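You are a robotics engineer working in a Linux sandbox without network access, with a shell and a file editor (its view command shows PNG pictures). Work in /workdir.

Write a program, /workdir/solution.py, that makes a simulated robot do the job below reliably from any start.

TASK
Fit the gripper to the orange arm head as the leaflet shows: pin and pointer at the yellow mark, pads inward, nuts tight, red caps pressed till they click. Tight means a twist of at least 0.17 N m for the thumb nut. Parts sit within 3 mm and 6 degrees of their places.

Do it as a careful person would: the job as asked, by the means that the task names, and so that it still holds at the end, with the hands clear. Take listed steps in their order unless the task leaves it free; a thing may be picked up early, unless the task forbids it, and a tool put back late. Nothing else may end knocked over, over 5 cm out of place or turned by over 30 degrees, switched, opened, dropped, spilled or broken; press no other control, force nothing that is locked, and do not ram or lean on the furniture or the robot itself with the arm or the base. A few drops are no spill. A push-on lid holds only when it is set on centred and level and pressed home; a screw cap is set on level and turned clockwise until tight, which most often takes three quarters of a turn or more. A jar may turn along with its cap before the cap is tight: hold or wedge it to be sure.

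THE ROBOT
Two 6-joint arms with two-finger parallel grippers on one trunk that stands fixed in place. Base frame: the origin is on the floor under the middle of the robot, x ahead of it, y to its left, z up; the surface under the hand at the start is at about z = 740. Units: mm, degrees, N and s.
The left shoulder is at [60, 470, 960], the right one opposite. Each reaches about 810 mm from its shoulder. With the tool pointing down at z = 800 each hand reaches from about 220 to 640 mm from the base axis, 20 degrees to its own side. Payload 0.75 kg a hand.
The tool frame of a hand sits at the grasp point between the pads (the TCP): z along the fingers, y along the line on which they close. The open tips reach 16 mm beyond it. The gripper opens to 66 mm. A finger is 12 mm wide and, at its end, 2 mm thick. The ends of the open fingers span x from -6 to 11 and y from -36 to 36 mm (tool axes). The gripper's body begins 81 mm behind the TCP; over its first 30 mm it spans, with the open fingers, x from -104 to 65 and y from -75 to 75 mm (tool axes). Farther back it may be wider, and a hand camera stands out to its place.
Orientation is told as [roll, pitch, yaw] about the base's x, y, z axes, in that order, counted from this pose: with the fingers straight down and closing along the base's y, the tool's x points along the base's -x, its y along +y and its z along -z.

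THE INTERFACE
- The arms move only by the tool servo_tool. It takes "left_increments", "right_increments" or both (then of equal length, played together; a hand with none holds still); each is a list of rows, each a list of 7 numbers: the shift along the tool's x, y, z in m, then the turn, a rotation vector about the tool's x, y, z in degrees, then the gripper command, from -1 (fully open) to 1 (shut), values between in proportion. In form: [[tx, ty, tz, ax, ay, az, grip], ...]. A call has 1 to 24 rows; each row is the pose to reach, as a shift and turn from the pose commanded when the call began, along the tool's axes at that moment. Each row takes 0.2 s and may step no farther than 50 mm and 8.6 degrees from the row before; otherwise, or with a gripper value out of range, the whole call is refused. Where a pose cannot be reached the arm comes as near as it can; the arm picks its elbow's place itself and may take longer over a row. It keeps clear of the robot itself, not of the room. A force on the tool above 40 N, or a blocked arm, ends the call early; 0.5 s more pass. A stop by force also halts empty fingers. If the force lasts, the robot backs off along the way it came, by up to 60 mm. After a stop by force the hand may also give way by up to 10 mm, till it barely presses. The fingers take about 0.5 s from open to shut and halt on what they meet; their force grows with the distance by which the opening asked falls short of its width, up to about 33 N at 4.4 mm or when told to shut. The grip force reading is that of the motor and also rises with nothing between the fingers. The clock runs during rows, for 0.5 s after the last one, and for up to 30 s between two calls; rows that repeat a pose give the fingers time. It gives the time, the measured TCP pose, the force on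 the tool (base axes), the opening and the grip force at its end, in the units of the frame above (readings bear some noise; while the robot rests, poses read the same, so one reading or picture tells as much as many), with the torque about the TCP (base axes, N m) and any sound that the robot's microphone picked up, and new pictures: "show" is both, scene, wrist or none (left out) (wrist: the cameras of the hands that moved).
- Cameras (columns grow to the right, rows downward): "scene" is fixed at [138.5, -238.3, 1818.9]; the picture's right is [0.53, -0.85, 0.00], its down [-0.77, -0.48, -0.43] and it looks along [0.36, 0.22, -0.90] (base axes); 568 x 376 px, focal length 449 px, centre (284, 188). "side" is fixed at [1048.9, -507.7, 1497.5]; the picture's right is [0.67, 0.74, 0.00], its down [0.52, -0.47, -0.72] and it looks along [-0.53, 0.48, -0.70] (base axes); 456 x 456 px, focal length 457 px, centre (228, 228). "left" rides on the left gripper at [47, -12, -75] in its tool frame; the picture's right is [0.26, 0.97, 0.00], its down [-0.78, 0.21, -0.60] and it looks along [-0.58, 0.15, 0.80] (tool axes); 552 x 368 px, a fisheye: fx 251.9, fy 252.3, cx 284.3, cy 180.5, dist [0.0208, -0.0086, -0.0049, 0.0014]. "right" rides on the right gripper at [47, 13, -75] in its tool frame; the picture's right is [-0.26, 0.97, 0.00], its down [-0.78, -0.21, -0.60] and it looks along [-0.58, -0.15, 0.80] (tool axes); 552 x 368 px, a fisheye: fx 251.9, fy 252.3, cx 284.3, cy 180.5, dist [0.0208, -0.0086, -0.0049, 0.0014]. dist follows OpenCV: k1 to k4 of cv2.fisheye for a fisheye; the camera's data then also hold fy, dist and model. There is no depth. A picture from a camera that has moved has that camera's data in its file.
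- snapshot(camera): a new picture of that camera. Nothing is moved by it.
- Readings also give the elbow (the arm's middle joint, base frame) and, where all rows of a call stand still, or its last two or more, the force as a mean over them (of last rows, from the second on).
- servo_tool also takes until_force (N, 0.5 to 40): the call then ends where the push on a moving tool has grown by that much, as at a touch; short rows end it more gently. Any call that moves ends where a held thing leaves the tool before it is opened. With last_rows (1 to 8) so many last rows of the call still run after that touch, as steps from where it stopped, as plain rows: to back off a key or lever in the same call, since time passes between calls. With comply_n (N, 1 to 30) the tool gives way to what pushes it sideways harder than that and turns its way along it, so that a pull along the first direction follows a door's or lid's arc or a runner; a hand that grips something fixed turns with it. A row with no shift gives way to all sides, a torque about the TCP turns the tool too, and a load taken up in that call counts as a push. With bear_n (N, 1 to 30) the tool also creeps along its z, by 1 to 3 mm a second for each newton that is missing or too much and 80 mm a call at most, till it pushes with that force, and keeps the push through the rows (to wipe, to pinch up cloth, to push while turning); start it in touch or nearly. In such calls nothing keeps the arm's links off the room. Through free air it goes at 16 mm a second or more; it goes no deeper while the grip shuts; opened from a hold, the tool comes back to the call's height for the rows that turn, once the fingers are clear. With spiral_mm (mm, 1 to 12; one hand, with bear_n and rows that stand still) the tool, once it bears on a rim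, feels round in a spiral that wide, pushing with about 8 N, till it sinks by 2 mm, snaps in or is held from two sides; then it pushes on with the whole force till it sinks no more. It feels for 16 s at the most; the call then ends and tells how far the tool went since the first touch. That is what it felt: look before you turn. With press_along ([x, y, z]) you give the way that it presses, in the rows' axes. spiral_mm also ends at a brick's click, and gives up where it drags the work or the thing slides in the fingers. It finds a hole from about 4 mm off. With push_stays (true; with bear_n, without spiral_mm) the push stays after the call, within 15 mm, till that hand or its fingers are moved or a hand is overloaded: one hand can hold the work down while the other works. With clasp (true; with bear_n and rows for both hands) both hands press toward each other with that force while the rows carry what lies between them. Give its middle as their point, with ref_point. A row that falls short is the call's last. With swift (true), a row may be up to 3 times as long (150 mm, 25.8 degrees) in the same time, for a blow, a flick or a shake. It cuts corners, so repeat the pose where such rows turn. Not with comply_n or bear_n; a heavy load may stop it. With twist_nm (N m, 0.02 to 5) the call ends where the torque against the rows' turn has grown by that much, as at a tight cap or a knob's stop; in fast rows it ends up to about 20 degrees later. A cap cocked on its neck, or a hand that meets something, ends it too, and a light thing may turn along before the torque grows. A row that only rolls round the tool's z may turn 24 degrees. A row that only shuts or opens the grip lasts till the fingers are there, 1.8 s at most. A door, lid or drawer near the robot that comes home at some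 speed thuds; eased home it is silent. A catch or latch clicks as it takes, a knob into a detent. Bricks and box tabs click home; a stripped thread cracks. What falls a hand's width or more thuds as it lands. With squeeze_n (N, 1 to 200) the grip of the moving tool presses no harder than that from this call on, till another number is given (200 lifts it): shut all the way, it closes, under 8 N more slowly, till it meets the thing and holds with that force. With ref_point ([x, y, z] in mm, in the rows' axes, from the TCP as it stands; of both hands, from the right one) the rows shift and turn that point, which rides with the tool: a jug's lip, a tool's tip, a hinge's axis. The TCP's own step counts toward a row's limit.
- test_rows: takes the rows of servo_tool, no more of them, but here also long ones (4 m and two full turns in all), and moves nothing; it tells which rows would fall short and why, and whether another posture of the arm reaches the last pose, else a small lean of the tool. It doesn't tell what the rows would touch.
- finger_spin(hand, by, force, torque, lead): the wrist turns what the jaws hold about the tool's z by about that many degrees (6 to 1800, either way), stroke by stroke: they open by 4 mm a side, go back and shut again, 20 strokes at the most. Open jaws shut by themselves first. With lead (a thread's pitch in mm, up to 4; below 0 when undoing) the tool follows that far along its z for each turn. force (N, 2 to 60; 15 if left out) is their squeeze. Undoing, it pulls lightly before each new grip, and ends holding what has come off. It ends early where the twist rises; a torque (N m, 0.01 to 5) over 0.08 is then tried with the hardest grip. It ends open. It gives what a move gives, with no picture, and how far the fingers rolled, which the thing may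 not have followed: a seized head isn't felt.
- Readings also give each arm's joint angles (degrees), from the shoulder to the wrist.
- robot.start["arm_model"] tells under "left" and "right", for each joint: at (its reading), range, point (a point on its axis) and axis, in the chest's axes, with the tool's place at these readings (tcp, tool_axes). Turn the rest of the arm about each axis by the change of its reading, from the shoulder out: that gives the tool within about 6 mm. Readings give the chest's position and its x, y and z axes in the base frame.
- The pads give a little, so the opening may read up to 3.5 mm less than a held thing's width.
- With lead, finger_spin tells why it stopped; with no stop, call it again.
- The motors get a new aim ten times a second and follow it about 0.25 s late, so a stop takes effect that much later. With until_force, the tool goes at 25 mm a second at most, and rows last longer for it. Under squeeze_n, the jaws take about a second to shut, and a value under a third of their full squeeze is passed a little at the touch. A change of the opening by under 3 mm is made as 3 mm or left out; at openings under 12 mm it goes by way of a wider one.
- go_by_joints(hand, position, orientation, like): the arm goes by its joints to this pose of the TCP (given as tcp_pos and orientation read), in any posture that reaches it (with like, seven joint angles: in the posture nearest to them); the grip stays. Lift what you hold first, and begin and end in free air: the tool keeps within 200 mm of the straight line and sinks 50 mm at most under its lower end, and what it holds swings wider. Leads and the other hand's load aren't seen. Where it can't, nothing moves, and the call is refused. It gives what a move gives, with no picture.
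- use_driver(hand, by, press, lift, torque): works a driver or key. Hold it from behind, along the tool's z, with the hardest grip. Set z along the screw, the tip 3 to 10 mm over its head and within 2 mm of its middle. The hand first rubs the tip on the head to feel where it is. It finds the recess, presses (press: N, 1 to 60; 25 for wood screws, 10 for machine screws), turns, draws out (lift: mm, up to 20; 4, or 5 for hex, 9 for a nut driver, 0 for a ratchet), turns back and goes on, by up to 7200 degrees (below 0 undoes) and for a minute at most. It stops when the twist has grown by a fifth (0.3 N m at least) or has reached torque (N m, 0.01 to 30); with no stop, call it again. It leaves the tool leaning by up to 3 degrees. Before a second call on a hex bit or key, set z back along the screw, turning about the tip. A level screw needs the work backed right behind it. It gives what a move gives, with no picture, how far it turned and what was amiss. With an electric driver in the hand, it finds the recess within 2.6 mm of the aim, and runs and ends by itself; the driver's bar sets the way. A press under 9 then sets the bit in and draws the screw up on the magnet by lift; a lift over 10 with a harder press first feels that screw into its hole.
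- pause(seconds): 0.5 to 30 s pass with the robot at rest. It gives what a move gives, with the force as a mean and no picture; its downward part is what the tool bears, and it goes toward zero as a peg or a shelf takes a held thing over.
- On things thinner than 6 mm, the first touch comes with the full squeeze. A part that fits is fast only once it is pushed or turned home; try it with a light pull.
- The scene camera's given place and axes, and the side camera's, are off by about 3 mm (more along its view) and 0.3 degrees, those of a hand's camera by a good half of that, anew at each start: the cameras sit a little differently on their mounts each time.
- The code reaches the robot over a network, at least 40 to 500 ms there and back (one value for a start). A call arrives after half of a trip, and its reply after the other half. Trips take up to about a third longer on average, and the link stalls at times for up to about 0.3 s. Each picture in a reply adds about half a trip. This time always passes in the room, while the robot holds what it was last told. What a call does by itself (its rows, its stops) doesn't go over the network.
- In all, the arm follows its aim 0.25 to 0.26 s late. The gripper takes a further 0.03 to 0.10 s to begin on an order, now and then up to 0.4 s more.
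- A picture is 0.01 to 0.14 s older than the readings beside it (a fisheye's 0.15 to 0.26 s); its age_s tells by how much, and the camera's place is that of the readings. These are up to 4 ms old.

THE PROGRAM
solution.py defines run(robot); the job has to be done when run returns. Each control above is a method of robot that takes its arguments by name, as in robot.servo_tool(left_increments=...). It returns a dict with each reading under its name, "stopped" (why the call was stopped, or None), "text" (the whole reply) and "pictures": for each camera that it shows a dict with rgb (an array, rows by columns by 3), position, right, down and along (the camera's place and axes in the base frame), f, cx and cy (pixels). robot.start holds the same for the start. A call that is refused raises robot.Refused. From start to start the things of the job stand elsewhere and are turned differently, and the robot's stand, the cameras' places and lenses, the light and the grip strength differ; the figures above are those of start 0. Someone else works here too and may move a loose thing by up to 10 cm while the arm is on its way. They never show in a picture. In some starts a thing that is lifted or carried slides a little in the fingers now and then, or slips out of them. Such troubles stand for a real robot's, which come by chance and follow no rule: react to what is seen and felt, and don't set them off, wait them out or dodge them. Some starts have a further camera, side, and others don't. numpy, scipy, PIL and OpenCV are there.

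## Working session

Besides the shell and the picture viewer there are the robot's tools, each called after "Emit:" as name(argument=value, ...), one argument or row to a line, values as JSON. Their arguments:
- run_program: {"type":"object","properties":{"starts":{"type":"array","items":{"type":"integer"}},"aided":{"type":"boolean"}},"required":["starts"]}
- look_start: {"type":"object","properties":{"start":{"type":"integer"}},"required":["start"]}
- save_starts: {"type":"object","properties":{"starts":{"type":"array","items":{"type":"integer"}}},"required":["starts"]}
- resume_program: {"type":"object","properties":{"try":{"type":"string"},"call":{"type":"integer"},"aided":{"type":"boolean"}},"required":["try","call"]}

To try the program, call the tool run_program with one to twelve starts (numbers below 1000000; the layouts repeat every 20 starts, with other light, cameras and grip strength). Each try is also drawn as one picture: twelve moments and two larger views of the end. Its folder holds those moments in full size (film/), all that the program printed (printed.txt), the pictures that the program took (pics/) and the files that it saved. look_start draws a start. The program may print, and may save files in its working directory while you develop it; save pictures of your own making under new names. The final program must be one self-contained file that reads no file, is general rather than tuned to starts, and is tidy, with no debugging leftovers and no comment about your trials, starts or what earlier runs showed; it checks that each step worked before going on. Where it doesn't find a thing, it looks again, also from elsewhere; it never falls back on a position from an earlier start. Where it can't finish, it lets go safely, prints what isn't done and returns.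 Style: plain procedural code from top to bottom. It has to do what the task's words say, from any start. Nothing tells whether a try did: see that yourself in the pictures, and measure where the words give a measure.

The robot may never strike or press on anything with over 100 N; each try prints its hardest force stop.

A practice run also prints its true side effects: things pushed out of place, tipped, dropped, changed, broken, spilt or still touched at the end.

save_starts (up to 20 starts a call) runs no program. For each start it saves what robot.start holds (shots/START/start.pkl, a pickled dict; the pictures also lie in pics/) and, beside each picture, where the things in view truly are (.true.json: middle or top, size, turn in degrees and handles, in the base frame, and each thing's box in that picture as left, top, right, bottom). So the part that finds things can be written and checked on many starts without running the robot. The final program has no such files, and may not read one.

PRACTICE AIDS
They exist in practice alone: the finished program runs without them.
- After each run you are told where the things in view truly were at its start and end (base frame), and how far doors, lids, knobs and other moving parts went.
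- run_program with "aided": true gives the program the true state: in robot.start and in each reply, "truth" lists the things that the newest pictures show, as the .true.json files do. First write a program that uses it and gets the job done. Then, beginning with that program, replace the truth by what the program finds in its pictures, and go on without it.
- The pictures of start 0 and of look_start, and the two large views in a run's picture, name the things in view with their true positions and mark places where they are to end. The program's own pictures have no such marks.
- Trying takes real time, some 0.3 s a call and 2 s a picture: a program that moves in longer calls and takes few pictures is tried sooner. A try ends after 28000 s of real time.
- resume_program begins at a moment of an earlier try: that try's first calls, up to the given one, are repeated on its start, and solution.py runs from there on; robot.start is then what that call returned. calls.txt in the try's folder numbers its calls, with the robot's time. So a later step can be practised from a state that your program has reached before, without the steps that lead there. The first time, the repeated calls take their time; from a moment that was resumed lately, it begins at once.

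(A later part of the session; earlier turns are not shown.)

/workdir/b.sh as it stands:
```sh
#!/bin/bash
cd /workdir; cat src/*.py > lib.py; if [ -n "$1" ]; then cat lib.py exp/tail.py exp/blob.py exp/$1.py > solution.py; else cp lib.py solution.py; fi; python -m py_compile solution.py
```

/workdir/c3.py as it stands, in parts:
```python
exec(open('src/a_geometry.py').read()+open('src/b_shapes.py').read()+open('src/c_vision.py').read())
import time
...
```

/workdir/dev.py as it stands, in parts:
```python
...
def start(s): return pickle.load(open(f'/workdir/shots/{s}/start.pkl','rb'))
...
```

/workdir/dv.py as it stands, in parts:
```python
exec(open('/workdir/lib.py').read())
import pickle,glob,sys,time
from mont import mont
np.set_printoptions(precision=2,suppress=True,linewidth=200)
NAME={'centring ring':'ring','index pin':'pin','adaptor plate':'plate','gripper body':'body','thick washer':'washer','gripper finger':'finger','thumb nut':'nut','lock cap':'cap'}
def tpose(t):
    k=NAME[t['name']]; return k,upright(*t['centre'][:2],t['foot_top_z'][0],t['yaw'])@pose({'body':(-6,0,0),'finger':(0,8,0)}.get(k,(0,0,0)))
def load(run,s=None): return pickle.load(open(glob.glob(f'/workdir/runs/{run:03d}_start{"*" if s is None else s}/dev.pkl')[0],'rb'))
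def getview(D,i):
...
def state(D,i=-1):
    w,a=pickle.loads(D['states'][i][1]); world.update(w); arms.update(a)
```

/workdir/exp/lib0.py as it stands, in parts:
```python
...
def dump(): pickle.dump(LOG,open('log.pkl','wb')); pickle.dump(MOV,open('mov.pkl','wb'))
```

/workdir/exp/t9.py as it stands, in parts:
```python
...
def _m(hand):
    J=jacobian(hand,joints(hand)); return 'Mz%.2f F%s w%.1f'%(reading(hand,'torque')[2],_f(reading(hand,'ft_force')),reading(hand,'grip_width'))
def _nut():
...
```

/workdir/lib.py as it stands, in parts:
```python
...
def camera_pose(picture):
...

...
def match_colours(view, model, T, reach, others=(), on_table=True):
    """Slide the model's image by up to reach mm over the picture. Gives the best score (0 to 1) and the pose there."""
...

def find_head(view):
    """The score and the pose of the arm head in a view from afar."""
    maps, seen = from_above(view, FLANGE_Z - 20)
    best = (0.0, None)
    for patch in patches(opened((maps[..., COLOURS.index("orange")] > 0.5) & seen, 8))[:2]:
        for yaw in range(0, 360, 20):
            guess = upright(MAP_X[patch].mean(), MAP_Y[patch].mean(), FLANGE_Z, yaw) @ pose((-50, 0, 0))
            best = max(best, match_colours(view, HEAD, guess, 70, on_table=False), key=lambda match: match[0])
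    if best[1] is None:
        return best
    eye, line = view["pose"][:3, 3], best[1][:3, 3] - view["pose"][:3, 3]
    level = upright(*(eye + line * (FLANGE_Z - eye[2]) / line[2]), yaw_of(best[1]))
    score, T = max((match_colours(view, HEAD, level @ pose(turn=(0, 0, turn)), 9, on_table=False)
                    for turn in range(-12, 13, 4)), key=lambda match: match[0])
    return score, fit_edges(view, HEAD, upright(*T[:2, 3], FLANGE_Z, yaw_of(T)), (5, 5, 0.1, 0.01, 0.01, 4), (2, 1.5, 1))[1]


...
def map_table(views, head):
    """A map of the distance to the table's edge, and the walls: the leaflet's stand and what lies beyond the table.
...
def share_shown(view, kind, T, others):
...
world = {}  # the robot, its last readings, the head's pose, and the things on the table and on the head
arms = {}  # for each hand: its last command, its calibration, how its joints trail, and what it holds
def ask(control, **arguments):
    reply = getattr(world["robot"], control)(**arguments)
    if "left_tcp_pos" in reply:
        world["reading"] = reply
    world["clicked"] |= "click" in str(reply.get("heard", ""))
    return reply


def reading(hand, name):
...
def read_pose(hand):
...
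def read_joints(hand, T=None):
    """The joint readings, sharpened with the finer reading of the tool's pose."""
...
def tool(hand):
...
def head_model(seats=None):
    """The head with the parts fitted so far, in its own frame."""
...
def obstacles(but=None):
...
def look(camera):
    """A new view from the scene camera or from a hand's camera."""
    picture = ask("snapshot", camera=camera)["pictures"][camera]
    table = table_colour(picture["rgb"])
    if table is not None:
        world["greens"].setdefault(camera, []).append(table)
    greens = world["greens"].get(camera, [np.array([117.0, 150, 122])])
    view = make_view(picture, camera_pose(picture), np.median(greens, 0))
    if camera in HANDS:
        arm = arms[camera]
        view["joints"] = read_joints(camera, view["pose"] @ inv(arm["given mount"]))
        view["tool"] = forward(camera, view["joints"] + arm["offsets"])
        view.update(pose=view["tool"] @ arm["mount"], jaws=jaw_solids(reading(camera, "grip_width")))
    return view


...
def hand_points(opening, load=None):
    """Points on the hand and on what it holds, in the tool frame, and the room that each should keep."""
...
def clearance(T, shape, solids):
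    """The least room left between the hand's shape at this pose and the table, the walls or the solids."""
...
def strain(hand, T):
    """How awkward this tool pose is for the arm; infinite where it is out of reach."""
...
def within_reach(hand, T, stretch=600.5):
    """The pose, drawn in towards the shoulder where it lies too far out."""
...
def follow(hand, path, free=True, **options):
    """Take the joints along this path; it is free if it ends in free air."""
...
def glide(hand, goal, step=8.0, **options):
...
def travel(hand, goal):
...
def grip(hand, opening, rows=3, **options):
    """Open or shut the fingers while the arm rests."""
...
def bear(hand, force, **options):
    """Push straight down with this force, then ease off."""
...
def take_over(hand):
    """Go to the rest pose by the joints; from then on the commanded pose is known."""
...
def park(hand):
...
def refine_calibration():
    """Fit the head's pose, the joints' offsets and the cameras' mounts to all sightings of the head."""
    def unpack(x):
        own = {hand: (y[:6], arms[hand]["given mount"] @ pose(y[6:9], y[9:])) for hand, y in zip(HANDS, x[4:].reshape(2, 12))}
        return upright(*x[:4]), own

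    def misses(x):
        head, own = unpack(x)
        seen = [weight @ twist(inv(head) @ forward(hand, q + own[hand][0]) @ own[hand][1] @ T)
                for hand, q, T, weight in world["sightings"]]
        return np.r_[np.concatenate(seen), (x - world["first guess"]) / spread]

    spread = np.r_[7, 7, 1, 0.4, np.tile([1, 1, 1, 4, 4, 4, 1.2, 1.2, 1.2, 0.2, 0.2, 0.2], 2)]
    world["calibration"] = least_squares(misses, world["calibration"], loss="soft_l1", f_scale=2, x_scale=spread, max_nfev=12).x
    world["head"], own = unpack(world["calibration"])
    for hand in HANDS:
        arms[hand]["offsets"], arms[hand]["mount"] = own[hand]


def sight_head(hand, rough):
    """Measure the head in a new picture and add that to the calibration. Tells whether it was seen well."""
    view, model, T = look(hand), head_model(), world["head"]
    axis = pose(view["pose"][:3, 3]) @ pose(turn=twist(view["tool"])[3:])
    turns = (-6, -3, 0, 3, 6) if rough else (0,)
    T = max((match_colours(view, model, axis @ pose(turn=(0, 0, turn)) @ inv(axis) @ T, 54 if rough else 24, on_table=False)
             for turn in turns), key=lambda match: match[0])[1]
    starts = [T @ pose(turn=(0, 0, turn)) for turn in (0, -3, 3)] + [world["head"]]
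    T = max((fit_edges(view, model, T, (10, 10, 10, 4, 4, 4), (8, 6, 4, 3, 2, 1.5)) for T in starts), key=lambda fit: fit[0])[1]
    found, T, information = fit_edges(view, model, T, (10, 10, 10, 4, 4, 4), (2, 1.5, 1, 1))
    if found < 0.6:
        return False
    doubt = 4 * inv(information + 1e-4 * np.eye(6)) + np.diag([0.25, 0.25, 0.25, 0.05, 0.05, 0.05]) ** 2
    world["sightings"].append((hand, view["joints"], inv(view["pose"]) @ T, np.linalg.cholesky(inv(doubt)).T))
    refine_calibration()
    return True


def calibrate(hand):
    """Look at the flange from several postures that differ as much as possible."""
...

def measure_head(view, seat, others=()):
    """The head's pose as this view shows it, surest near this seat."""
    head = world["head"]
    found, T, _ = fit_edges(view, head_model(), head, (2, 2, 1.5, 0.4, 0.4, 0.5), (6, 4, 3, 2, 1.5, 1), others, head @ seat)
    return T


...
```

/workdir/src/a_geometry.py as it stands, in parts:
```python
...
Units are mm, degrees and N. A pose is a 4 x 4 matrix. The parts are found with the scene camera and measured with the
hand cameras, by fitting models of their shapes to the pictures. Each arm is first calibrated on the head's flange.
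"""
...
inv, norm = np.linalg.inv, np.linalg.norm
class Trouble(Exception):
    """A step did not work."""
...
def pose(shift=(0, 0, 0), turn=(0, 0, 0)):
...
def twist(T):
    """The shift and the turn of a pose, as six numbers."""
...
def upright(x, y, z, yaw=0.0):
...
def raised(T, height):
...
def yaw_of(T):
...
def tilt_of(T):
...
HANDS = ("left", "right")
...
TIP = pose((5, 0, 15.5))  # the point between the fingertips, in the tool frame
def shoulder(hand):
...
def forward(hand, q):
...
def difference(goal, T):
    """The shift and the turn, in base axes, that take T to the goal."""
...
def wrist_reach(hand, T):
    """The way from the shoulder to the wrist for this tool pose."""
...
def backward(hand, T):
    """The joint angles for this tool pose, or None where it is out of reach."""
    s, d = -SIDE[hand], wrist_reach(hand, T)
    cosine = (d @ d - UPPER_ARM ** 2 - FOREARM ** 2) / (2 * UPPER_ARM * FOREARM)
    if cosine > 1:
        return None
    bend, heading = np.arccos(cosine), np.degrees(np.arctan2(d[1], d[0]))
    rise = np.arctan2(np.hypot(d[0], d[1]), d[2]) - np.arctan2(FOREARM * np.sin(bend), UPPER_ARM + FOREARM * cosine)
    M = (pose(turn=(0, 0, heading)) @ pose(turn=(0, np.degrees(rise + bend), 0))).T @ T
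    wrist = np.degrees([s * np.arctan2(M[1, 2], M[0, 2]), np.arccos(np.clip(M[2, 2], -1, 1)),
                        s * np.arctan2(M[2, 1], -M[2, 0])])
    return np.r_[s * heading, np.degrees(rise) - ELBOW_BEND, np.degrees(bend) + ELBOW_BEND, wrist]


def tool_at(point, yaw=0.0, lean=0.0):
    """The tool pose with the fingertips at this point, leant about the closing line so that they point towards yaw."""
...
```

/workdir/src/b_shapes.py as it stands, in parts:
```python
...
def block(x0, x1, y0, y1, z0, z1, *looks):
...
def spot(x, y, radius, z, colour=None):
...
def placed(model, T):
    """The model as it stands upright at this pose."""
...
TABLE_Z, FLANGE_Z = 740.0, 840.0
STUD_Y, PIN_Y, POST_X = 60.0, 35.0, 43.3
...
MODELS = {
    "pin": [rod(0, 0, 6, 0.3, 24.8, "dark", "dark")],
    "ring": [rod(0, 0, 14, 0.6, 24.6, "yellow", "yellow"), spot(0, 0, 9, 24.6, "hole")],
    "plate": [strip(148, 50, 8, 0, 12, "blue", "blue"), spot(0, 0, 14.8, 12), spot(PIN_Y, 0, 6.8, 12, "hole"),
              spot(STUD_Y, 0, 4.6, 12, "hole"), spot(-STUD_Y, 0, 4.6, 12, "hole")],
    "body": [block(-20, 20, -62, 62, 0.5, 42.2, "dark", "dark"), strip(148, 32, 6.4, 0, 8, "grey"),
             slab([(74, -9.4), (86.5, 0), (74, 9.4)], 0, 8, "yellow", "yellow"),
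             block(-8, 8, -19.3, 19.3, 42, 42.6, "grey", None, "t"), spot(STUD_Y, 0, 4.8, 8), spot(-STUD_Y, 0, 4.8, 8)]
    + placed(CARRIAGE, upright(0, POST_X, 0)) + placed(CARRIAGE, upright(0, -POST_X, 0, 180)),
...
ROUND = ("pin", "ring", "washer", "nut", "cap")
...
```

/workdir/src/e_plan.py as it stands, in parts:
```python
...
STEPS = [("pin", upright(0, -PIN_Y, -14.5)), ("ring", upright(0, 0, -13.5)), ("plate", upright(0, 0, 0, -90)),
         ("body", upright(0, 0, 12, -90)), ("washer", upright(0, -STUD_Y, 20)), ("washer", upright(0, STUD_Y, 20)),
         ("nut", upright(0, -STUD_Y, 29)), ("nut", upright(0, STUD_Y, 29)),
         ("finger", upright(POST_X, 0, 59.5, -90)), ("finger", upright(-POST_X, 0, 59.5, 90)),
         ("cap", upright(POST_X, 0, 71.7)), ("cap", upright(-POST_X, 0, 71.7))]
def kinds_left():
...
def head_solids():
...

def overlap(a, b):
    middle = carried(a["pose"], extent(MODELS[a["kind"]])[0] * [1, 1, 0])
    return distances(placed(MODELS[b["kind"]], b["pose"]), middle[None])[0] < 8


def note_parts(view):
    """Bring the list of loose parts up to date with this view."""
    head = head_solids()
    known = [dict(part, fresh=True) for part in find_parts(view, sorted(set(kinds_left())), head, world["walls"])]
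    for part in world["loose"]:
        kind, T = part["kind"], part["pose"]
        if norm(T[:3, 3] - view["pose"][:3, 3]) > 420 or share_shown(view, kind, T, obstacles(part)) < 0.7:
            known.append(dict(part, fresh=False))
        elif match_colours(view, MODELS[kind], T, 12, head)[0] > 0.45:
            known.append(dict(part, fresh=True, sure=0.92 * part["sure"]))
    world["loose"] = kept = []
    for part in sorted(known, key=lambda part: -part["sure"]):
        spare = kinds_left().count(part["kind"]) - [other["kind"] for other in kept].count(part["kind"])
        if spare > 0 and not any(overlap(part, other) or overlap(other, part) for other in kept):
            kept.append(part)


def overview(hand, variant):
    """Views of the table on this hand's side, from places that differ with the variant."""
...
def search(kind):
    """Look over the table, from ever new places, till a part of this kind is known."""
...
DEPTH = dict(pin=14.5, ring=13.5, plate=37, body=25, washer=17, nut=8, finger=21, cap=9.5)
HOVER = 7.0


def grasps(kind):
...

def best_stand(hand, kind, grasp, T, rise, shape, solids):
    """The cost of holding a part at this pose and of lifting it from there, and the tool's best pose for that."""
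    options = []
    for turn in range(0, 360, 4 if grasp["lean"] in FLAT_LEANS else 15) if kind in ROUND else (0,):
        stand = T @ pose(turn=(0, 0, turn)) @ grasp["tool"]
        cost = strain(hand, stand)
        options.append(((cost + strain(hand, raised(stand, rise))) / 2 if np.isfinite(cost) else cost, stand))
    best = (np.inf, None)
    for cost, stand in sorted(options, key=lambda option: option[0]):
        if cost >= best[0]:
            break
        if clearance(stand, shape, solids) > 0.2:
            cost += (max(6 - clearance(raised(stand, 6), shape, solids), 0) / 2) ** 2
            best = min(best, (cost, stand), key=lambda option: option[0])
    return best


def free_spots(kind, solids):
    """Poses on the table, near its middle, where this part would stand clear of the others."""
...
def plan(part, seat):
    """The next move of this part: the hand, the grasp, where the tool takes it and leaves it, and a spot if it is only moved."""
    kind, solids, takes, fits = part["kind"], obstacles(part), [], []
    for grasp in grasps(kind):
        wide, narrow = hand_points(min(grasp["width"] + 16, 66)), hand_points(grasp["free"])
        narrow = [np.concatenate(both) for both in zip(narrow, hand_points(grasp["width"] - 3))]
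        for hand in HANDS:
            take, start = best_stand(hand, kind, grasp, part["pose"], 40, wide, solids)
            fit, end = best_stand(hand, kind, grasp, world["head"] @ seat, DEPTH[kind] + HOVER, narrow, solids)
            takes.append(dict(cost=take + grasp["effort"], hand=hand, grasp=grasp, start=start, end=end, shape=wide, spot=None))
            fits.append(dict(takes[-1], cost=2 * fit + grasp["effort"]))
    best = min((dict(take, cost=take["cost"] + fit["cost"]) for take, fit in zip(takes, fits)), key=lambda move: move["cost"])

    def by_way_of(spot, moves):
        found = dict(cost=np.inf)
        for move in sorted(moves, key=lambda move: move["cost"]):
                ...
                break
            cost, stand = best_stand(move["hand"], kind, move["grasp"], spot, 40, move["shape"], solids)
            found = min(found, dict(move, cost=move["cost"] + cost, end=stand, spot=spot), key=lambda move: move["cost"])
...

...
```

```bash
cd /workdir; python - <<'EOF'
p='src/b_shapes.py'; s=open(p).read()
s=s.replace('''             block(-8, 8, -19.3, 19.3, 42, 42.6, "grey", None, "t"), spot(STUD_Y, 0, 4.8, 8), spot(-STUD_Y, 0, 4.8, 8)]''','''             block(-8, 8, -19.3, 19.3, 42, 42.6, "grey", None, "t"), block(-14, 14, -68, -62, 6, 18, None, None, ""),
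             spot(STUD_Y, 0, 4.8, 8), spot(-STUD_Y, 0, 4.8, 8)]''')
open(p,'w').write(s)

p='src/e_plan.py'; s=open(p).read()
s=s.replace('''def overlap(a, b):''','''def on_table(part):
    return part["pose"][2, 3] < TABLE_Z + 5


def overlap(a, b):''')
s=s.replace('''        if norm(T[:3, 3] - view["pose"][:3, 3]) > 420 or share_shown(view, kind, T, obstacles(part)) < 0.7:''','''        if not on_table(part) or norm(T[:3, 3] - view["pose"][:3, 3]) > 420 or share_shown(view, kind, T, obstacles(part)) < 0.7:''')
s=s.replace('''def best_stand(hand, kind, grasp, T, rise, shape, solids):
    """The cost of holding a part at this pose and of lifting it from there, and the tool's best pose for that."""''','''def best_stand(hand, kind, grasp, T, shape, solids, onward=pose((0, 0, 40))):
    """The cost of holding a part at this pose and of taking it onward from there, and the tool's best pose for that."""''')
s=s.replace('''strain(hand, raised(stand, rise))) / 2''','''strain(hand, T @ onward @ inv(T) @ stand)) / 2''')
s=s.replace('''part["pose"], 40, wide, solids)''','''part["pose"], wide, solids)''')
s=s.replace('''world["head"] @ seat, DEPTH[kind] + HOVER, narrow, solids)''','''world["head"] @ seat, narrow, solids, onward)''')
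s=s.replace('''spot, 40, move["shape"], solids)''','''spot, move["shape"], solids)''')
s=s.replace('''    kind, solids, takes, fits = part["kind"], obstacles(part), [], []
''','''    kind, solids, takes, fits = part["kind"], obstacles(part), [], []
    onward = pose((0, 0, DEPTH[kind] + HOVER), (0, 0, -FIRST_TURN if kind == "nut" else 0))
''')
s=s.replace('''HOVER = 7.0
''','''HOVER = 7.0
FIRST_TURN = 40  # a nut is turned this far before the fingers first let go of it
''')
open(p,'w').write(s)
EOF
cat > src/f_job.py <<'EOF'
# ---------------------------------------------------------------- measuring close by

def measure_head(view, seat, others=()):
    """The head's pose as this view shows it, surest near this seat."""
    head = world["head"]
    return fit_edges(view, head_model(), head, (2, 2, 1.5, 0.4, 0.4, 0.5), (6, 4, 3, 2, 1.5, 1), others, head @ seat)[1]


def locate(hand, kind, near, heights=(0,)):
    """Look for a part at about this pose on the head. Gives how well it shows, its pose on the head, and the head's."""
    view, model, options = look(hand), MODELS[kind], []
    head = measure_head(view, near, placed(model, world["head"] @ near))
    solids = placed(head_model(), head)
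    for height in heights:
        found, T, _ = fit_edges(view, model, head @ raised(near, height), (1.5, 1.5, 2, 0.5, 0.5, 1.5), (5, 3, 2, 1.5, 1), solids)
        colours = match_colours(view, model, T, 0.5, solids, on_table=False)[0]
        options.append((np.sqrt(found * colours) * (1 if height == heights[0] else 0.9), inv(head) @ T, head))
    return max(options, key=lambda option: option[0])


def holding(hand):
    load = arms[hand]["load"]
    return load is not None and abs(reading(hand, "grip_width") - load["width"] + 1) < 4.5


def measure_load(hand, view):
    """Measure where the held part sits between the fingers. It counts as having slid only where that fits clearly better."""
    load = arms[hand]["load"]
    if not holding(hand):
        raise Trouble(f"the {load['kind']} is not between the fingers")
    model, T, tip = MODELS[load["kind"]], view["tool"] @ load["pose"], view["tool"] @ TIP
    best = fit_edges(view, model, T, (1, 1, 1, 0.2, 0.2, 0.3), (4, 3, 2, 1.5, 1, 1), pivot=tip)[:2]
    slides = [(0, 0, 0), (0, 4, 0), (0, 8, 0), (0, -4, 0), (-4, 0, 0), (4, 0, 0), (4, 4, 0), (0, 0, 10), (0, 0, -10)]
    fits = [fit_edges(view, model, tip @ pose((x, 0, z), (0, turn, 0)) @ inv(tip) @ T, (3, 1, 3, 1, 6, 1), (5, 3, 2, 1.5, 1), pivot=tip)[:2]
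            for x, z, turn in slides]
    slid = max(fits, key=lambda fit: fit[0])
    found, T = slid if slid[0] > best[0] + 0.14 else best
    load["pose"] = inv(view["tool"]) @ T
    return found


# ---------------------------------------------------------------- taking a part and setting it down

def choose(kind, seat):
    """The part of this kind that is easiest to fit, freshly seen from close by, and its next move."""
    for part in world["loose"]:
        part["fresh"] = False
    for _ in range(6):
        search(kind)
        options = [(part, plan(part, seat)) for part in world["loose"] if part["kind"] == kind]
        part, move = min(options, key=lambda option: option[1]["cost"] - 1.5 * option[0]["fresh"] - 5 * option[0]["sure"])
        if not np.isfinite(move["cost"]):
            raise Trouble(f"no hand can take and fit the {kind}")
        hand, stand = move["hand"], move["start"]
        if not on_table(part) or part["fresh"] and norm(tool(hand)[:3, 3] - part["pose"][:3, 3]) < 220:
            return part, move
        aim = stand @ pose((-12, 0, -min(95 / -stand[2, 2], 120)))
        while clearance(within_reach(hand, aim, 597), hand_points(66), obstacles()) < 15:
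            aim = raised(aim, 10)
        travel(hand, within_reach(hand, aim, 597))
        grip(hand, 66, 2)
        note_parts(look(hand))
    raise Trouble(f"the {kind} was not seen from close by")


def take(part, move):
    """Measure the part from just above, grip it and lift it."""
    hand, grasp, kind = move["hand"], move["grasp"], part["kind"]
    part["pose"], opening = move["start"] @ inv(grasp["tool"]), min(grasp["width"] + 16, 66)
    grip(hand, max(opening, 32), 1)
    travel(hand, raised(move["start"], 26))
    settle(hand, raised(move["start"], 26), within=2, tries=2)
    if on_table(part):
        score, T = measure_part(look(hand), kind, part["pose"], obstacles(part))
    else:
        score, T, head = locate(hand, kind, inv(world["head"]) @ part["pose"])
        T = head @ T
    change = twist(inv(part["pose"]) @ T)
    if score < 0.55 or norm(change[:3]) > 14 or abs(change[5]) > 15:
        part["sure"] -= 0.3
        raise Trouble(f"the {kind} is not where it was seen")
    stand = T @ grasp["tool"]
    settle(hand, raised(stand, 22), within=1, tries=3)
    grip(hand, opening, 1)
    glide(hand, stand, 4, free=False)
    if (tool(hand) - stand)[2, 3] > 4:
        glide(hand, raised(stand, 30))
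        raise Trouble(f"the fingers did not get down to the {kind}")
    settle(hand, stand, within=1, tries=2)
    grip(hand, 0, 4)
    held = inv(tool(hand)) @ T
    held[1, 3] = inv(grasp["tool"])[1, 3] + OFF_CENTRE
    arms[hand]["load"] = dict(grasp, kind=kind, pose=pose(held[:3, 3], twist(inv(grasp["tool"]))[3:]))
    if not holding(hand):
        let_go(hand)
        raise Trouble(f"the fingers missed the {kind}")
    world["loose"] = [other for other in world["loose"] if other is not part]
    glide(hand, raised(stand, 30 if on_table(part) else DEPTH[kind] + 12), 6)
    measure_load(hand, look(hand))


def height_above(hand, place):
    return (inv(place) @ tool(hand) @ arms[hand]["load"]["pose"])[2, 3]


def lower(hand, place, height):
    """Take the held part straight up or down to this height above its place. Gives the height that it has got to."""
    glide(hand, place @ pose((0, 0, height)) @ inv(arms[hand]["load"]["pose"]), 2.0, free=False)
    return height_above(hand, place)


def let_go(hand):
    """Open the fingers a little and draw them back."""
    load = arms[hand]["load"]
    grip(hand, max(load["free"], load["width"] + 2.5), 3)
    arms[hand]["load"] = None
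    glide(hand, raised(tool(hand) @ pose((0, 0, -40)), 8), 6)


def set_down(hand, place):
    """Stand the held part at this pose, on the table or on the flange."""
    load = arms[hand]["load"]
    travel(hand, raised(place, 20) @ inv(load["pose"]))
    measure_load(hand, look(hand))
    settle(hand, raised(place, 14) @ inv(load["pose"]), load["pose"], 1.5, 2)
    if lower(hand, place, 2) > 8:
        lower(hand, place, 40)
        raise Trouble(f"something is in the way of the {load['kind']}")
    bear(hand, 4)
    let_go(hand)
    part = dict(kind=load["kind"], pose=place, sure=0.75)
    if not on_table(part):
        near = locate(hand, part["kind"], inv(world["head"]) @ place)[1]
        part["pose"] = world["head"] @ upright(*near[:2, 3], 0)
    world["loose"].append(part)


def put_aside(hand):
    """Stand the held part on a free spot."""
    load, solids = arms[hand]["load"], obstacles()
    grasp, shape = dict(load, tool=inv(load["pose"])), hand_points(min(load["width"] + 16, 66))
    cost, stand = min((best_stand(hand, load["kind"], grasp, spot, shape, solids) for spot in free_spots(load["kind"], solids)),
                      key=lambda option: option[0], default=(np.inf, None))
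    if not np.isfinite(cost):
        raise Trouble(f"there is no place to set the {load['kind']} down")
    set_down(hand, stand @ load["pose"])


# ---------------------------------------------------------------- fitting a part

def sight_seat(hand, seat):
    """Measure the held part and the head in one picture. Gives the seat's pose."""
    load, view = arms[hand]["load"], look(hand)
    measure_load(hand, view)
    held = view["tool"] @ load["pose"]
    place = measure_head(view, seat, placed(MODELS[load["kind"]], held)) @ seat
    if load["kind"] in ROUND:
        load["pose"] = load["pose"] @ pose(turn=(0, 0, yaw_of(inv(held) @ place)))
    return place


def align(hand, seat):
    """Hold the part just above its seat, by sight. Gives the seat's pose as seen from there."""
    load = arms[hand]["load"]
    place, height = world["head"] @ seat, DEPTH[load["kind"]] + HOVER
    for attempt in range(4):
        stand = place @ inv(load["pose"])
        if norm(wrist_reach(hand, raised(stand, height))) > 603 or clearance(stand, hand_points(load["width"] - 2), head_solids()) < -2.5:
            raise Trouble(f"the {load['kind']} cannot be fitted as it is held")
        if attempt == 0:
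            travel(hand, raised(stand, height + 8))
        settle(hand, raised(stand, height), load["pose"], 1.2)
        place = sight_seat(hand, seat)
        miss = twist(inv(raised(place, height)) @ tool(hand) @ load["pose"])
        if norm(miss[:2]) < 4 and norm(miss[3:]) < 2:
            settle(hand, raised(place, height - 2) @ inv(load["pose"]), load["pose"], 0.6)
            return place
    raise Trouble(f"the {load['kind']} does not come to rest over its seat")


def sink(hand, place, height):
    """Bear the held part down to this height; where it lands on a rim, feel round for the hole. Tells if it got there."""
    lower(hand, place, DEPTH[arms[hand]["load"]["kind"]] - 3)
    bear(hand, 5)
    for radius in (2.5, 4):
        before = height_above(hand, place)
        if before > height and holding(hand):
            bear(hand, 12, spiral_mm=radius)
            if height < height_above(hand, place) < before - 4:
                bear(hand, 12, spiral_mm=2.5)
    return height_above(hand, place) <= height


def press_home(hand):
    """Press the held cap down, ever harder. Tells if it clicked."""
    for force in (14, 21, 28):
        if not world["clicked"]:
            bear(hand, force)
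    return world["clicked"]


def insert(hand, seat):
    """Put the held part into its seat; a nut only onto its stud. Gives the seat's pose."""
    load, world["clicked"] = arms[hand]["load"], False
    kind = load["kind"]
    height = dict(nut=DEPTH["nut"] + 1.5, cap=6.5).get(kind, 2.5)
    for _ in range(3):
        place = align(hand, seat)
        if sink(hand, place, height) and (kind != "cap" or press_home(hand)):
            if kind == "cap" or height_above(hand, sight_seat(hand, seat)) <= height:
                return place
        glide(hand, raised(tool(hand), DEPTH[kind] + HOVER - height_above(hand, place)), 3)
    raise Trouble(f"the {kind} does not go into its seat")


# ---------------------------------------------------------------- turning a nut
# The tool leans, so it swings round the stud's axis, stroke by stroke. A stop on torque takes effect late and then
# turns the nut back, so the twist is only tried in slow rows, and the last turn is always a plain one.

PITCH = 1.25
TIGHT = 0.25  # N m, with some to spare over what is asked


def turn(hand, place, angles, **options):
    """Swing the tool clockwise round the stud through these angles, following the thread."""
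    T, axis = tool(hand), pose(place[:3, 3])
    poses = [axis @ pose((0, 0, -angle * PITCH / 360), (0, 0, -angle)) @ inv(axis) @ T for angle in angles]
    return follow(hand, [backward(hand, within_reach(hand, T, 603)) for T in poses], free=False, **options)


def longest_stroke(hand, place):
    """The tool's yaws and its lean for the longest clockwise stroke that this hand can make on a nut."""
    heading = np.degrees(np.arctan2(*(place[:3, 3] - shoulder(hand))[1::-1]))
    solids, shape, best = obstacles(), hand_points(34), ([], 0)
    for lean in (0, 8, 16, 24, 31, 38):
        yaws = []
        for yaw in np.arange(heading + 88, heading - 89, -8):
            T = tool_at(place[:3, 3] + [0, 0, 12], yaw, lean)
            yaws = yaws + [yaw] if strain(hand, raised(T, DEPTH["nut"])) < 6 and clearance(T, shape, solids) > 1.5 else []
            if len(yaws) > len(best[0]) + 2 * (lean > 16):
                best = (yaws, lean)
    return best


def tighten(seat):
    """Screw down the nut that stands on this stud till it takes the twist asked for."""
    strokes = {hand: longest_stroke(hand, world["head"] @ seat) for hand in HANDS}
    hand = max(HANDS, key=lambda hand: len(strokes[hand][0]))
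    yaws, lean = strokes[hand]
    if len(yaws) < 4:
        raise Trouble("no hand can turn the nut")
    grip(hand, 34, 1)
    travel(hand, tool_at((world["head"] @ seat)[:3, 3] + [0, 0, 48], yaws[len(yaws) // 2], lean))
    score, nut, head = locate(hand, "nut", seat, (7, 3.5, 0))
    if score < 0.5 or norm((nut - seat)[:2, 3]) > 3:
        raise Trouble("the nut is not on its stud")
    place, left, held = head @ seat, (nut - seat)[2, 3], 0
    way = yaws[len(yaws) // 2::-1]
    glide(hand, tool_at(place[:3, 3] + [0, 0, 12 + left], way[0], lean), 5)
    while held < 2 and left > -4:
        poses = [tool_at(place[:3, 3] + [0, 0, 12 + max(left, 0)], yaw, lean) for yaw in way]
        follow(hand, [backward(hand, T) for T in poses])
        settle(hand, poses[-1], within=1.5, tries=1)
        grip(hand, 0, 3)
        if abs(reading(hand, "grip_width") - 23) > 3:
            grip(hand, 34, 2)
            raise Trouble("the fingers missed the nut")
        tried = 16 if left < 1 else 0
        stopped = tried and turn(hand, place, np.linspace(0, tried, 12)[1:], twist_nm=TIGHT)["stopped"]
        held = held + 1 if "torque" in str(stopped) else 0
        count = 2 if held else len(yaws) - 1 - tried // 8
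        turn(hand, place, 8 * np.arange(1, count + 1))
        grip(hand, 34, 2)
        left -= (tried + 8 * count) * PITCH / 360
        way = yaws[count + tried // 8::-1]
    glide(hand, raised(tool(hand), 40), 6)
    score, nut, _ = locate(hand, "nut", seat, (0, 3.5, 7))
    if held < 2 or (nut - seat)[2, 3] > 2:
        raise Trouble("the nut is not tight")


# ---------------------------------------------------------------- the job

def bring(kind, seat):
    """Take a part of this kind to its seat, by way of other spots if need be, and check that it sits there."""
    world["detours"] = 0
    while True:
        part, move = choose(kind, seat)
        hand, place = move["hand"], move["end"] @ inv(move["grasp"]["tool"])
        take(part, move)
        if move["spot"] is None:
            break
        set_down(hand, place)
        world["detours"] += 1
    place = insert(hand, inv(world["head"]) @ place)
    if kind == "nut":
        turn(hand, place, np.arange(8, FIRST_TURN + 1, 8))
    let_go(hand)
    if kind != "nut":
        score, T, _ = locate(hand, kind, seat, np.arange(0, DEPTH[kind] + 2, 4))
        if score < 0.5:
            raise Trouble(f"the {kind} does not show in its seat")
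        if norm((T - seat)[:3, 3]) > 3.5:
            world["loose"].append(dict(kind=kind, pose=world["head"] @ T, sure=1.0))
            raise Trouble(f"the {kind} is not down in its seat")


def free_hands():
    """Set down what the hands still hold after a step that did not work."""
    for hand in HANDS:
        if holding(hand):
            put_aside(hand)
        arms[hand]["load"] = None


def persist(step, *arguments, tries=5):
    """Do a step, and do it again where it does not work."""
    for attempt in range(1, tries + 1):
        try:
            free_hands()
            return step(*arguments)
        except (Trouble, world["robot"].Refused) as trouble:
            if attempt == tries:
                raise Trouble(trouble)
            print(f"Trying again: {trouble}")


def begin(robot):
    world.update(robot=robot, reading=robot.start, greens={}, fitted=[], loose=[], walls=[], sightings=[], searches=1, clicked=False)
    for hand in HANDS:
        mount = inv(read_pose(hand)) @ camera_pose(robot.start["pictures"][hand])
        arms[hand] = {"given mount": mount, "mount": mount, "offsets": np.zeros(6), "load": None, "opening": 66.0}


def survey():
    """Find the head, calibrate both arms on it, and map the table and the parts."""
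    for hand in HANDS:
        take_over(hand)
    views = [look("scene")]
    score, head = find_head(views[0])
    world.update(head=head, calibration=np.r_[head[:3, 3], yaw_of(head), np.zeros(24)])
    world["first guess"] = world["calibration"].copy()
    for hand in HANDS:
        calibrate(hand)
        views += overview(hand, 0)
    world["table"], world["walls"] = map_table(views, head_solids())
    for view in views[1:]:
        note_parts(view)


def fit_part(kind, seat):
    persist(bring, kind, seat)
    if kind == "nut":
        persist(tighten, seat, tries=3)
    world["fitted"].append((kind, seat))


def run(robot):
    begin(robot)
    try:
        persist(survey, tries=2)
        for kind, seat in STEPS:
            fit_part(kind, seat)
    except Trouble as trouble:
        print(f"Not done: {', '.join(kinds_left())} ({trouble})")
    for hand in HANDS:
        park(hand)
EOF
sed -i 's/^TIP = pose((5, 0, 15.5)).*/&\nOFF_CENTRE = -0.8  # where the fingers meet, along the tool'"'"'s y/' src/a_geometry.py
cat > exp/tail.py <<'EOF'


# ======== development wrapper ========
import pickle as _pk, time as _tm, traceback as _tb, base64 as _b64, zlib as _zl
np.set_printoptions(precision=2,suppress=True,linewidth=200)
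_D=dict(calls=[],fits=[],views=[],states=[],n=0,ev=[]); _T={}; _log=open('log.txt','w'); _print=print
def print(*a): _print(*a); _print(_D['n'],*a,file=_log,flush=True)
def _say(*a): _print(' %d'%_D['n'],*a,file=_log,flush=True)
_NAME={'centring ring':'ring','index pin':'pin','adaptor plate':'plate','gripper body':'body','thick washer':'washer','gripper finger':'finger','thumb nut':'nut','lock cap':'cap'}
_ask=ask
def ask(control,**k):
    r=_ask(control,**k); _D['n']+=1
    _D['calls'].append((control,k,{a:b for a,b in r.items() if a!='pictures'}))
    if 'out of reach' in r.get('text',''): _say('  [short]',r['text'][r['text'].index('out of reach')+45:].split('\n')[0][:130])
    if r.get('stopped'): _say('  [st]',r['stopped'][:110])
    if r.get('heard'): _say('  [heard]',r['heard'])
    return r
_look=look
def look(c):
    v=_look(c); v['id']=len(_D['views']); _D['views'].append(dict({k:x for k,x in v.items() if k not in('maps','smooth')},cam=c,call=_D['n'],green=np.median(world['greens'].get(c,[np.array([117.,150,122])]),0),truth=_D['calls'][-1][2].get('truth'),state=_pack())); return v
def _pack(): return _pk.dumps(({k:v for k,v in world.items() if k not in('robot','reading','walls','table','sightings','greens')},arms))
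def _state():
    w={k:v for k,v in world.items() if k not in('robot','reading')}; _D['states'].append((_D['n'],_zl.compress(_pk.dumps((w,arms)))))
def _restore(robot,blob):
    w,a=_pk.loads(_zl.decompress(_b64.b64decode(blob))); world.update(w,robot=robot,reading=robot.start,clicked=False); arms.update(a); _D['n']=_N0; _D['calls'].append(('start',{},{k:x for k,x in robot.start.items() if k!='pictures'}))
def _truth(kind=None):
    for c in _D['calls'][::-1]:
        if c[2].get('truth'): return [(_NAME[t['name']],t['centre'],t['yaw'],t['tilt'],t['foot_top_z'][0]) for t in c[2]['truth'] if t['name'] in _NAME and kind in (None,_NAME[t['name']])]
    return []
def _tr(kind,T):
    ts=_truth(kind)
    if not ts: return ''
    t=min(ts,key=lambda t:norm(np.array(t[1])-T[:3,3])); return 'TRUE %s y%d t%d'%(' '.join('%d'%x for x in t[1]),t[2],t[3])
def _guard(f,robot):
    try: f(robot)
    except Exception: print(_tb.format_exc()[-1200:])
    _pk.dump(_D,open('dev.pkl','wb')); print('calls',_D['n'],'views',len(_D['views']),'cpu %.0f'%_tm.process_time(),'time',world['reading']['time'],'settle',np.mean(_D.get('settles',[0]),0))
def _f(x):
    if isinstance(x,np.ndarray) and x.shape==(4,4): return '<%.1f %.1f %.1f y%.1f t%.1f>'%(*x[:3,3],yaw_of(x),tilt_of(x))
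    if isinstance(x,(tuple,list)): return ' '.join(map(_f,x))
    if isinstance(x,np.ndarray): return str(np.round(x,1))
    return '%.2f'%x if isinstance(x,float) else str(x)[:40]
def _trace(name,fmt):
    f=globals()[name]
    def g(*a,**k):
        r=f(*a,**k); _say(name,fmt(r,*a)); return r
    globals()[name]=g
_fe=fit_edges
def fit_edges(*a,**k):
    r=_fe(*a,**k); _T.setdefault('f',[]).append(r[0]); return r
_trace('choose',lambda r,*a:'==== %s %s %s lean%d cost%.1f %s t%.0f'%(a[0],_f(r[0]['pose']),r[1]['hand'],r[1]['grasp']['lean'],r[1]['cost'],'RELAY'+_f(r[1]['spot']) if r[1]['spot'] is not None else '',world['reading']['time']))
_ml=measure_load
def measure_load(h,v):
    a=arms[h]['load']['pose']; _T['f']=[]; r=_ml(h,v); L=arms[h]['load']; T=v['tool']@L['pose']
    _say('load v%d f%.2f (tight %.2f wide %.2f)'%(v['id'],r,_T['f'][0],max(_T['f'][1:])),_f(twist(inv(TIP)@L['pose']@inv(a)@TIP)),'w%.1f'%reading(h,'grip_width'),'t%.1f'%tilt_of(T),_tr(L['kind'],T)); return r
_trace('measure_head',lambda r,v,seat,*a:'f%.2f '%_T['f'][-1]+_f(difference(r@seat,world['head']@seat)))
_trace('lower',lambda r,h,p,z:'%.1f -> %.1f xy%s'%(z,r,_f((inv(p)@tool(h)@arms[h]['load']['pose'])[:2,3])))
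_trace('locate',lambda r,h,k,near,*a:'v%d %.2f '%(len(_D['views'])-1,r[0])+_f(twist(inv(near)@r[1]))+_tr(k,r[2]@r[1]))
_trace('bear',lambda r,h,f:'%d N t%.1f '%(f,r['time']-_D['calls'][-2][2].get('time',0))+_f(difference(tool(h)@TIP,forward(h,_q(h,-2)+arms[h]['offsets'])@TIP))+' F'+_f(reading(h,'ft_force'))+_txt(r)+(_tr(arms[h]['load']['kind'],tool(h)) if arms[h]['load'] else ''))
_trace('turn',lambda r,h,p,a:'%d Mz%.2f w%.1f %s'%(a[-1],reading(h,'torque')[2],reading(h,'grip_width'),_tr('nut',p)))
_trace('longest_stroke',lambda r,h,p:'%s %d lean %d'%(h,8*len(r[0])-8,r[1]))
_trace('sight_head',lambda r,h:'%s %s f%.2f'%(h,r,_T['f'][-1])+_f(world['head']))
_trace('find_head',lambda r,*a:_f(r))
_trace('note_parts',lambda r,v:'v%d '%v['id']+' '.join('%s%.2f(%d,%d)'%(p['kind'][:2],p['sure'],*p['pose'][:2,3]) for p in world['loose'] if p.get('fresh')))
_mp=measure_part
def measure_part(v,k,T,o):
    r=_mp(v,k,T,o)
    if _sys._getframe(1).f_code.co_name=='take': _say('part v%d %.2f'%(v['id'],r[0]),_f(twist(inv(T)@r[1])))
    return r
import sys as _sys
def _txt(r): return ' | '.join(l for l in r['text'].split('\n') if not l.startswith(('left_','right_','time','chest','left joints','right joints','stopped')))[:300].replace('tool went since the first touch','')
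def _q(h,i):
    w=world['reading']; world['reading']=[c[2] for c in _D['calls'] if 'left_tcp_pos' in c[2]][i]; q=read_joints(h); world['reading']=w; return q
_se=settle
def settle(h,g,*a,**k):
    n=_D['n']; r=_se(h,g,*a,**k); _D.setdefault('settles',[]).append((_D['n']-n,r)); return r
_fp=fit_part
def fit_part(kind,seat): _state(); _fp(kind,seat)
_run=run
def run(robot): _guard(_run,robot)
EOF
cat > exp/full.py <<'EOF'
EOF
cat > exp/t10.py <<'EOF'
def _main(robot):
    _restore(robot,_BLOB); arms['right']['load']=None
    glide('right',raised(tool('right'),40))
    tighten(STEPS[6][1]); world['fitted']+=STEPS[6:8]
    for kind,seat in STEPS[8:]: fit_part(kind,seat)
def run(robot): _guard(_main,robot)
EOF
cat > mk.py <<'EOF'
import sys,pickle,zlib,base64,glob
D=pickle.load(open(glob.glob(f'/workdir/runs/{int(sys.argv[1]):03d}_start{sys.argv[2]}/dev.pkl')[0],'rb'))
n,b=D['states'][int(sys.argv[3])]; print('states at',[s[0] for s in D['states']],'-> call',n)
if b[:1]==b'\x80': b=zlib.compress(b)
open('/workdir/exp/blob.py','w').write('_BLOB=%r; _N0=%d\n'%(base64.b64encode(b).decode(),n))
EOF
python - <<'EOF'
s=open('/workdir/dv.py').read()
s=s.replace("w,a=pickle.loads(D['states'][i][1]);","b=D['states'][i][1]; w,a=pickle.loads(b if b[:1]==b'\\x80' else zlib.decompress(b));").replace('import pickle,','import zlib,pickle,')
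s+='''def vstate(D,i):
    w,a=pickle.loads(D['views'][i]['state']); world.update(w); arms.update(a); return getview(D,i)
'''
open('/workdir/dv.py','w').write(s)
EOF
python mk.py 14 0 1; ./b.sh t10
```

```text
states at [324, 406] -> call 406
```

Emit:
resume_program(
  try="014_start0",
  call=406,
  aided=true,
)

```text
start 0: the program ran to its end; ended at 1034 s after 85 calls; force stops 0; side effects: none; picture: runs/018_start0/film.png
truly, at the start (base frame, mm): centring ring middle [383.0, 213.0, 752.0], turned -4.0 degrees; index pin middle [349.0, 80.0, 752.0], turned 15.0 degrees; adaptor plate middle [497.0, 274.0, 746.0], turned 117.0 degrees; gripper body middle [695.0, 284.0, 774.0], turned 88.0 degrees; thick washer middle [403.0, -392.0, 744.0], turned 147.0 degrees; gripper finger middle [316.0, -68.0, 767.0], turned 42.0 degrees; thick washer middle [476.0, -186.0, 744.0], turned 58.0 degrees; gripper finger middle [657.0, -334.0, 767.0], turned 176.0 degrees; thumb nut middle [532.0, -152.0, 752.0], turned 5.0 degrees; lock cap middle [569.0, -275.0, 748.0], turned 131.0 degrees; thumb nut middle [484.0, -257.0, 752.0], turned -85.0 degrees; lock cap middle [461.0, -388.0, 748.0], turned -167.0 degrees
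truly, at the end (base frame, mm): adaptor plate middle [490.0, 21.0, 846.0], turned -90.0 degrees; gripper body middle [490.0, 14.0, 886.0], turned -90.0 degrees; thick washer middle [491.0, 80.0, 865.0], turned -152.0 degrees; gripper finger middle [316.0, -68.0, 767.0], turned 42.0 degrees; thick washer middle [490.0, -40.0, 864.0], turned 26.0 degrees; gripper finger middle [657.0, -334.0, 767.0], turned 176.0 degrees; thumb nut middle [490.0, -40.0, 881.0], turned 0.0 degrees; lock cap middle [569.0, -275.0, 748.0], turned 131.0 degrees; thumb nut middle [484.0, -257.0, 752.0], turned -85.0 degrees; lock cap middle [461.0, -388.0, 748.0], turned -167.0 degrees; leaflet middle [810.0, -285.0, 873.0], turned -97.0 degrees
Traceback (most recent call last):
  File "solution.py", line 1483, in _guard
    try: f(robot)
         ~^^^^^^^
  File "solution.py", line 1533, in _main
    tighten(STEPS[6][1]); world['fitted']+=STEPS[6:8]
    ~~~~~~~^^^^^^^^^^^^^
  File "solution.py", line 1360, in tighten
    raise Trouble("the nut is not tight")
<run_path>.Trouble: the nut is not tight

calls 491 views 2 cpu 2 time 1034.2 settle [0.19 1.04]
```

```bash
cut -c1-200 /workdir/runs/018_start0/log.txt
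```

```text
 407 longest_stroke left 40 lean 31
 407 longest_stroke right 128 lean 16
 410 measure_head f0.76 [ 0.1 -0.2 -0.2 -0.7  0.2 -0. ]
 410 locate v0 0.84 [-1.  -1.6  3.   0.  -0.   0. ]TRUE 490 -40 882 y95 t0
 414 turn 128 Mz0.09 w23.2 TRUE 490 -40 882 y-32 t0
 419 turn 128 Mz0.09 w23.6 TRUE 490 -40 882 y-161 t0
 423 turn 128 Mz0.08 w23.8 TRUE 490 -40 881 y70 t0
 427 turn 128 Mz0.18 w23.9 TRUE 490 -40 881 y10 t0
 431 turn 128 Mz0.18 w23.8 TRUE 490 -40 881 y9 t0
 435 turn 16 Mz0.18 w23.8 TRUE 490 -40 881 y9 t0
 436 turn 112 Mz0.24 w23.6 TRUE 490 -40 881 y8 t0
 440 turn 16 Mz0.19 w23.8 TRUE 490 -40 881 y7 t0
 441 turn 112 Mz0.17 w23.8 TRUE 490 -40 881 y7 t0
 445 turn 16 Mz0.21 w23.8 TRUE 490 -40 881 y6 t0
 446 turn 112 Mz0.20 w23.8 TRUE 490 -40 881 y6 t0
 450 turn 16 Mz0.21 w23.8 TRUE 490 -40 881 y5 t0
 451 turn 112 Mz0.22 w23.6 TRUE 490 -40 881 y5 t0
 455 turn 16 Mz0.20 w23.8 TRUE 490 -40 881 y4 t0
 456 turn 112 Mz0.24 w23.6 TRUE 490 -40 881 y4 t0
 460 turn 16 Mz0.17 w23.8 TRUE 490 -40 881 y3 t0
 461 turn 112 Mz0.27 w23.6 TRUE 490 -40 881 y3 t0
 465 turn 16 Mz0.19 w23.8 TRUE 490 -40 881 y3 t0
 466 turn 112 Mz0.25 w23.4 TRUE 490 -40 881 y2 t0
 470 turn 16 Mz0.16 w23.6 TRUE 490 -40 881 y2 t0
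 471 turn 112 Mz0.20 w23.4 TRUE 490 -40 881 y2 t0
 475 turn 16 Mz0.21 w23.8 TRUE 490 -40 881 y1 t0
 476 turn 112 Mz0.25 w23.4 TRUE 490 -40 881 y1 t0
 481 turn 16 Mz0.22 w23.8 TRUE 490 -40 881 y1 t0
 482 turn 112 Mz0.27 w23.4 TRUE 490 -40 881 y0 t0
 487 turn 16 Mz0.22 w23.8 TRUE 490 -40 881 y0 t0
 488 turn 112 Mz0.20 w23.6 TRUE 490 -40 881 y0 t0
 491 measure_head f0.83 [ 0.3  0.4  0.3 -0.2 -0.2  0. ]
 491 locate v1 0.89 [ 0.3 -0.5  0.2  0.1  0.   0. ]TRUE 490 -40 881 y0 t0
491 Traceback (most recent call last):
  File "solution.py", line 1483, in _guard
    try: f(robot)
         ~^^^^^^^
  File "solution.py", line 1533, in _main
    tighten(STEPS[6][1]); world['fitted']+=STEPS[6:8]
    ~~~~~~~^^^^^^^^^^^^^
  File "solution.py", line 1360, in tighten
    raise Trouble("the nut is not tight")
<run_path>.Trouble: the nut is not tight

491 calls 491 views 2 cpu 2 time 1034.2 settle [0.19 1.04]
```

```bash
cd /workdir; python - <<'EOF'
p='src/f_job.py'; s=open(p).read()
s=s.replace('''    solids = placed(head_model(), head)
    for height in heights:
        found, T, _ = fit_edges(view, model, head @ raised(near, height), (1.5, 1.5, 2, 0.5, 0.5, 1.5), (5, 3, 2, 1.5, 1), solids)''','''    solids, spread = placed(head_model(), head), (0.25, 0.25, 3) if len(heights) > 1 else (2, 2, 0.2)
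    for height in heights:
        found, T, _ = fit_edges(view, model, head @ raised(near, height), (*spread, 0.3, 0.3, 1), (5, 3, 2, 1.5, 1), solids)''')
s=s.replace('''"""Look for a part at about this pose on the head. Gives how well it shows, its pose on the head, and the head's."""''','''"""Look for a part at about this pose on the head, or at one of these heights straight above it.

    Gives how well it shows, its pose on the head, and the head's pose.
    """''')
open(p,'w').write(s)
EOF
cat > exp/t10.py <<'EOF'
def _main(robot):
    _restore(robot,_BLOB); arms['right']['load']=None
    glide('right',raised(tool('right'),40),squeeze_n=200)
    world['fitted']+=STEPS[6:8]
    for kind,seat in STEPS[8:]:
        _state(); bring(kind,seat); world['fitted'].append((kind,seat))
def run(robot): _guard(_main,robot)
EOF
./b.sh t10
```

```text
(no output)
```

Emit:
resume_program(
  try="014_start0",
  call=406,
  aided=true,
)

```text
start 0: the program ran to its end; ended at 1157 s after 188 calls; force stops 0; side effects: head lock0 is still touched; picture: runs/019_start0/film.png
truly, at the start (base frame, mm): centring ring middle [383.0, 213.0, 752.0], turned -4.0 degrees; index pin middle [349.0, 80.0, 752.0], turned 15.0 degrees; adaptor plate middle [497.0, 274.0, 746.0], turned 117.0 degrees; gripper body middle [695.0, 284.0, 774.0], turned 88.0 degrees; thick washer middle [403.0, -392.0, 744.0], turned 147.0 degrees; gripper finger middle [316.0, -68.0, 767.0], turned 42.0 degrees; thick washer middle [476.0, -186.0, 744.0], turned 58.0 degrees; gripper finger middle [657.0, -334.0, 767.0], turned 176.0 degrees; thumb nut middle [532.0, -152.0, 752.0], turned 5.0 degrees; lock cap middle [569.0, -275.0, 748.0], turned 131.0 degrees; thumb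 nut middle [484.0, -257.0, 752.0], turned -85.0 degrees; lock cap middle [461.0, -388.0, 748.0], turned -167.0 degrees
truly, at the end (base frame, mm): adaptor plate middle [490.0, 20.0, 846.0], turned -90.0 degrees; gripper body middle [492.0, 13.0, 888.0], turned -90.0 degrees; thick washer middle [491.0, 80.0, 867.0], turned -152.0 degrees; gripper finger middle [529.0, 19.0, 927.0], turned -87.0 degrees; thick washer middle [490.0, -40.0, 866.0], turned 29.0 degrees; gripper finger middle [459.0, 19.0, 931.0], turned 90.0 degrees; thumb nut middle [490.0, -40.0, 882.0], turned 96.0 degrees; lock cap middle [537.0, 19.0, 920.0], turned 109.0 degrees; thumb nut middle [484.0, -257.0, 752.0], turned -85.0 degrees; lock cap middle [461.0, -388.0, 748.0], turned -167.0 degrees; leaflet middle [810.0, -285.0, 873.0], turned -97.0 degrees
Traceback (most recent call last):
  File "solution.py", line 1486, in _guard
    try: f(robot)
         ~^^^^^^^
  File "solution.py", line 1538, in _main
    _state(); bring(kind,seat); world['fitted'].append((kind,seat))
              ~~~~~^^^^^^^^^^^
  File "solution.py", line 1379, in bring
    place = insert(hand, inv(world["head"]) @ place)
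  File "solution.py", line 1297, in insert
    raise Trouble(f"the {kind} does not go into its seat")
<run_path>.Trouble: the cap does not go into its seat

calls 594 views 28 cpu 35 time 1157.0 settle [2.17 1.34]
```

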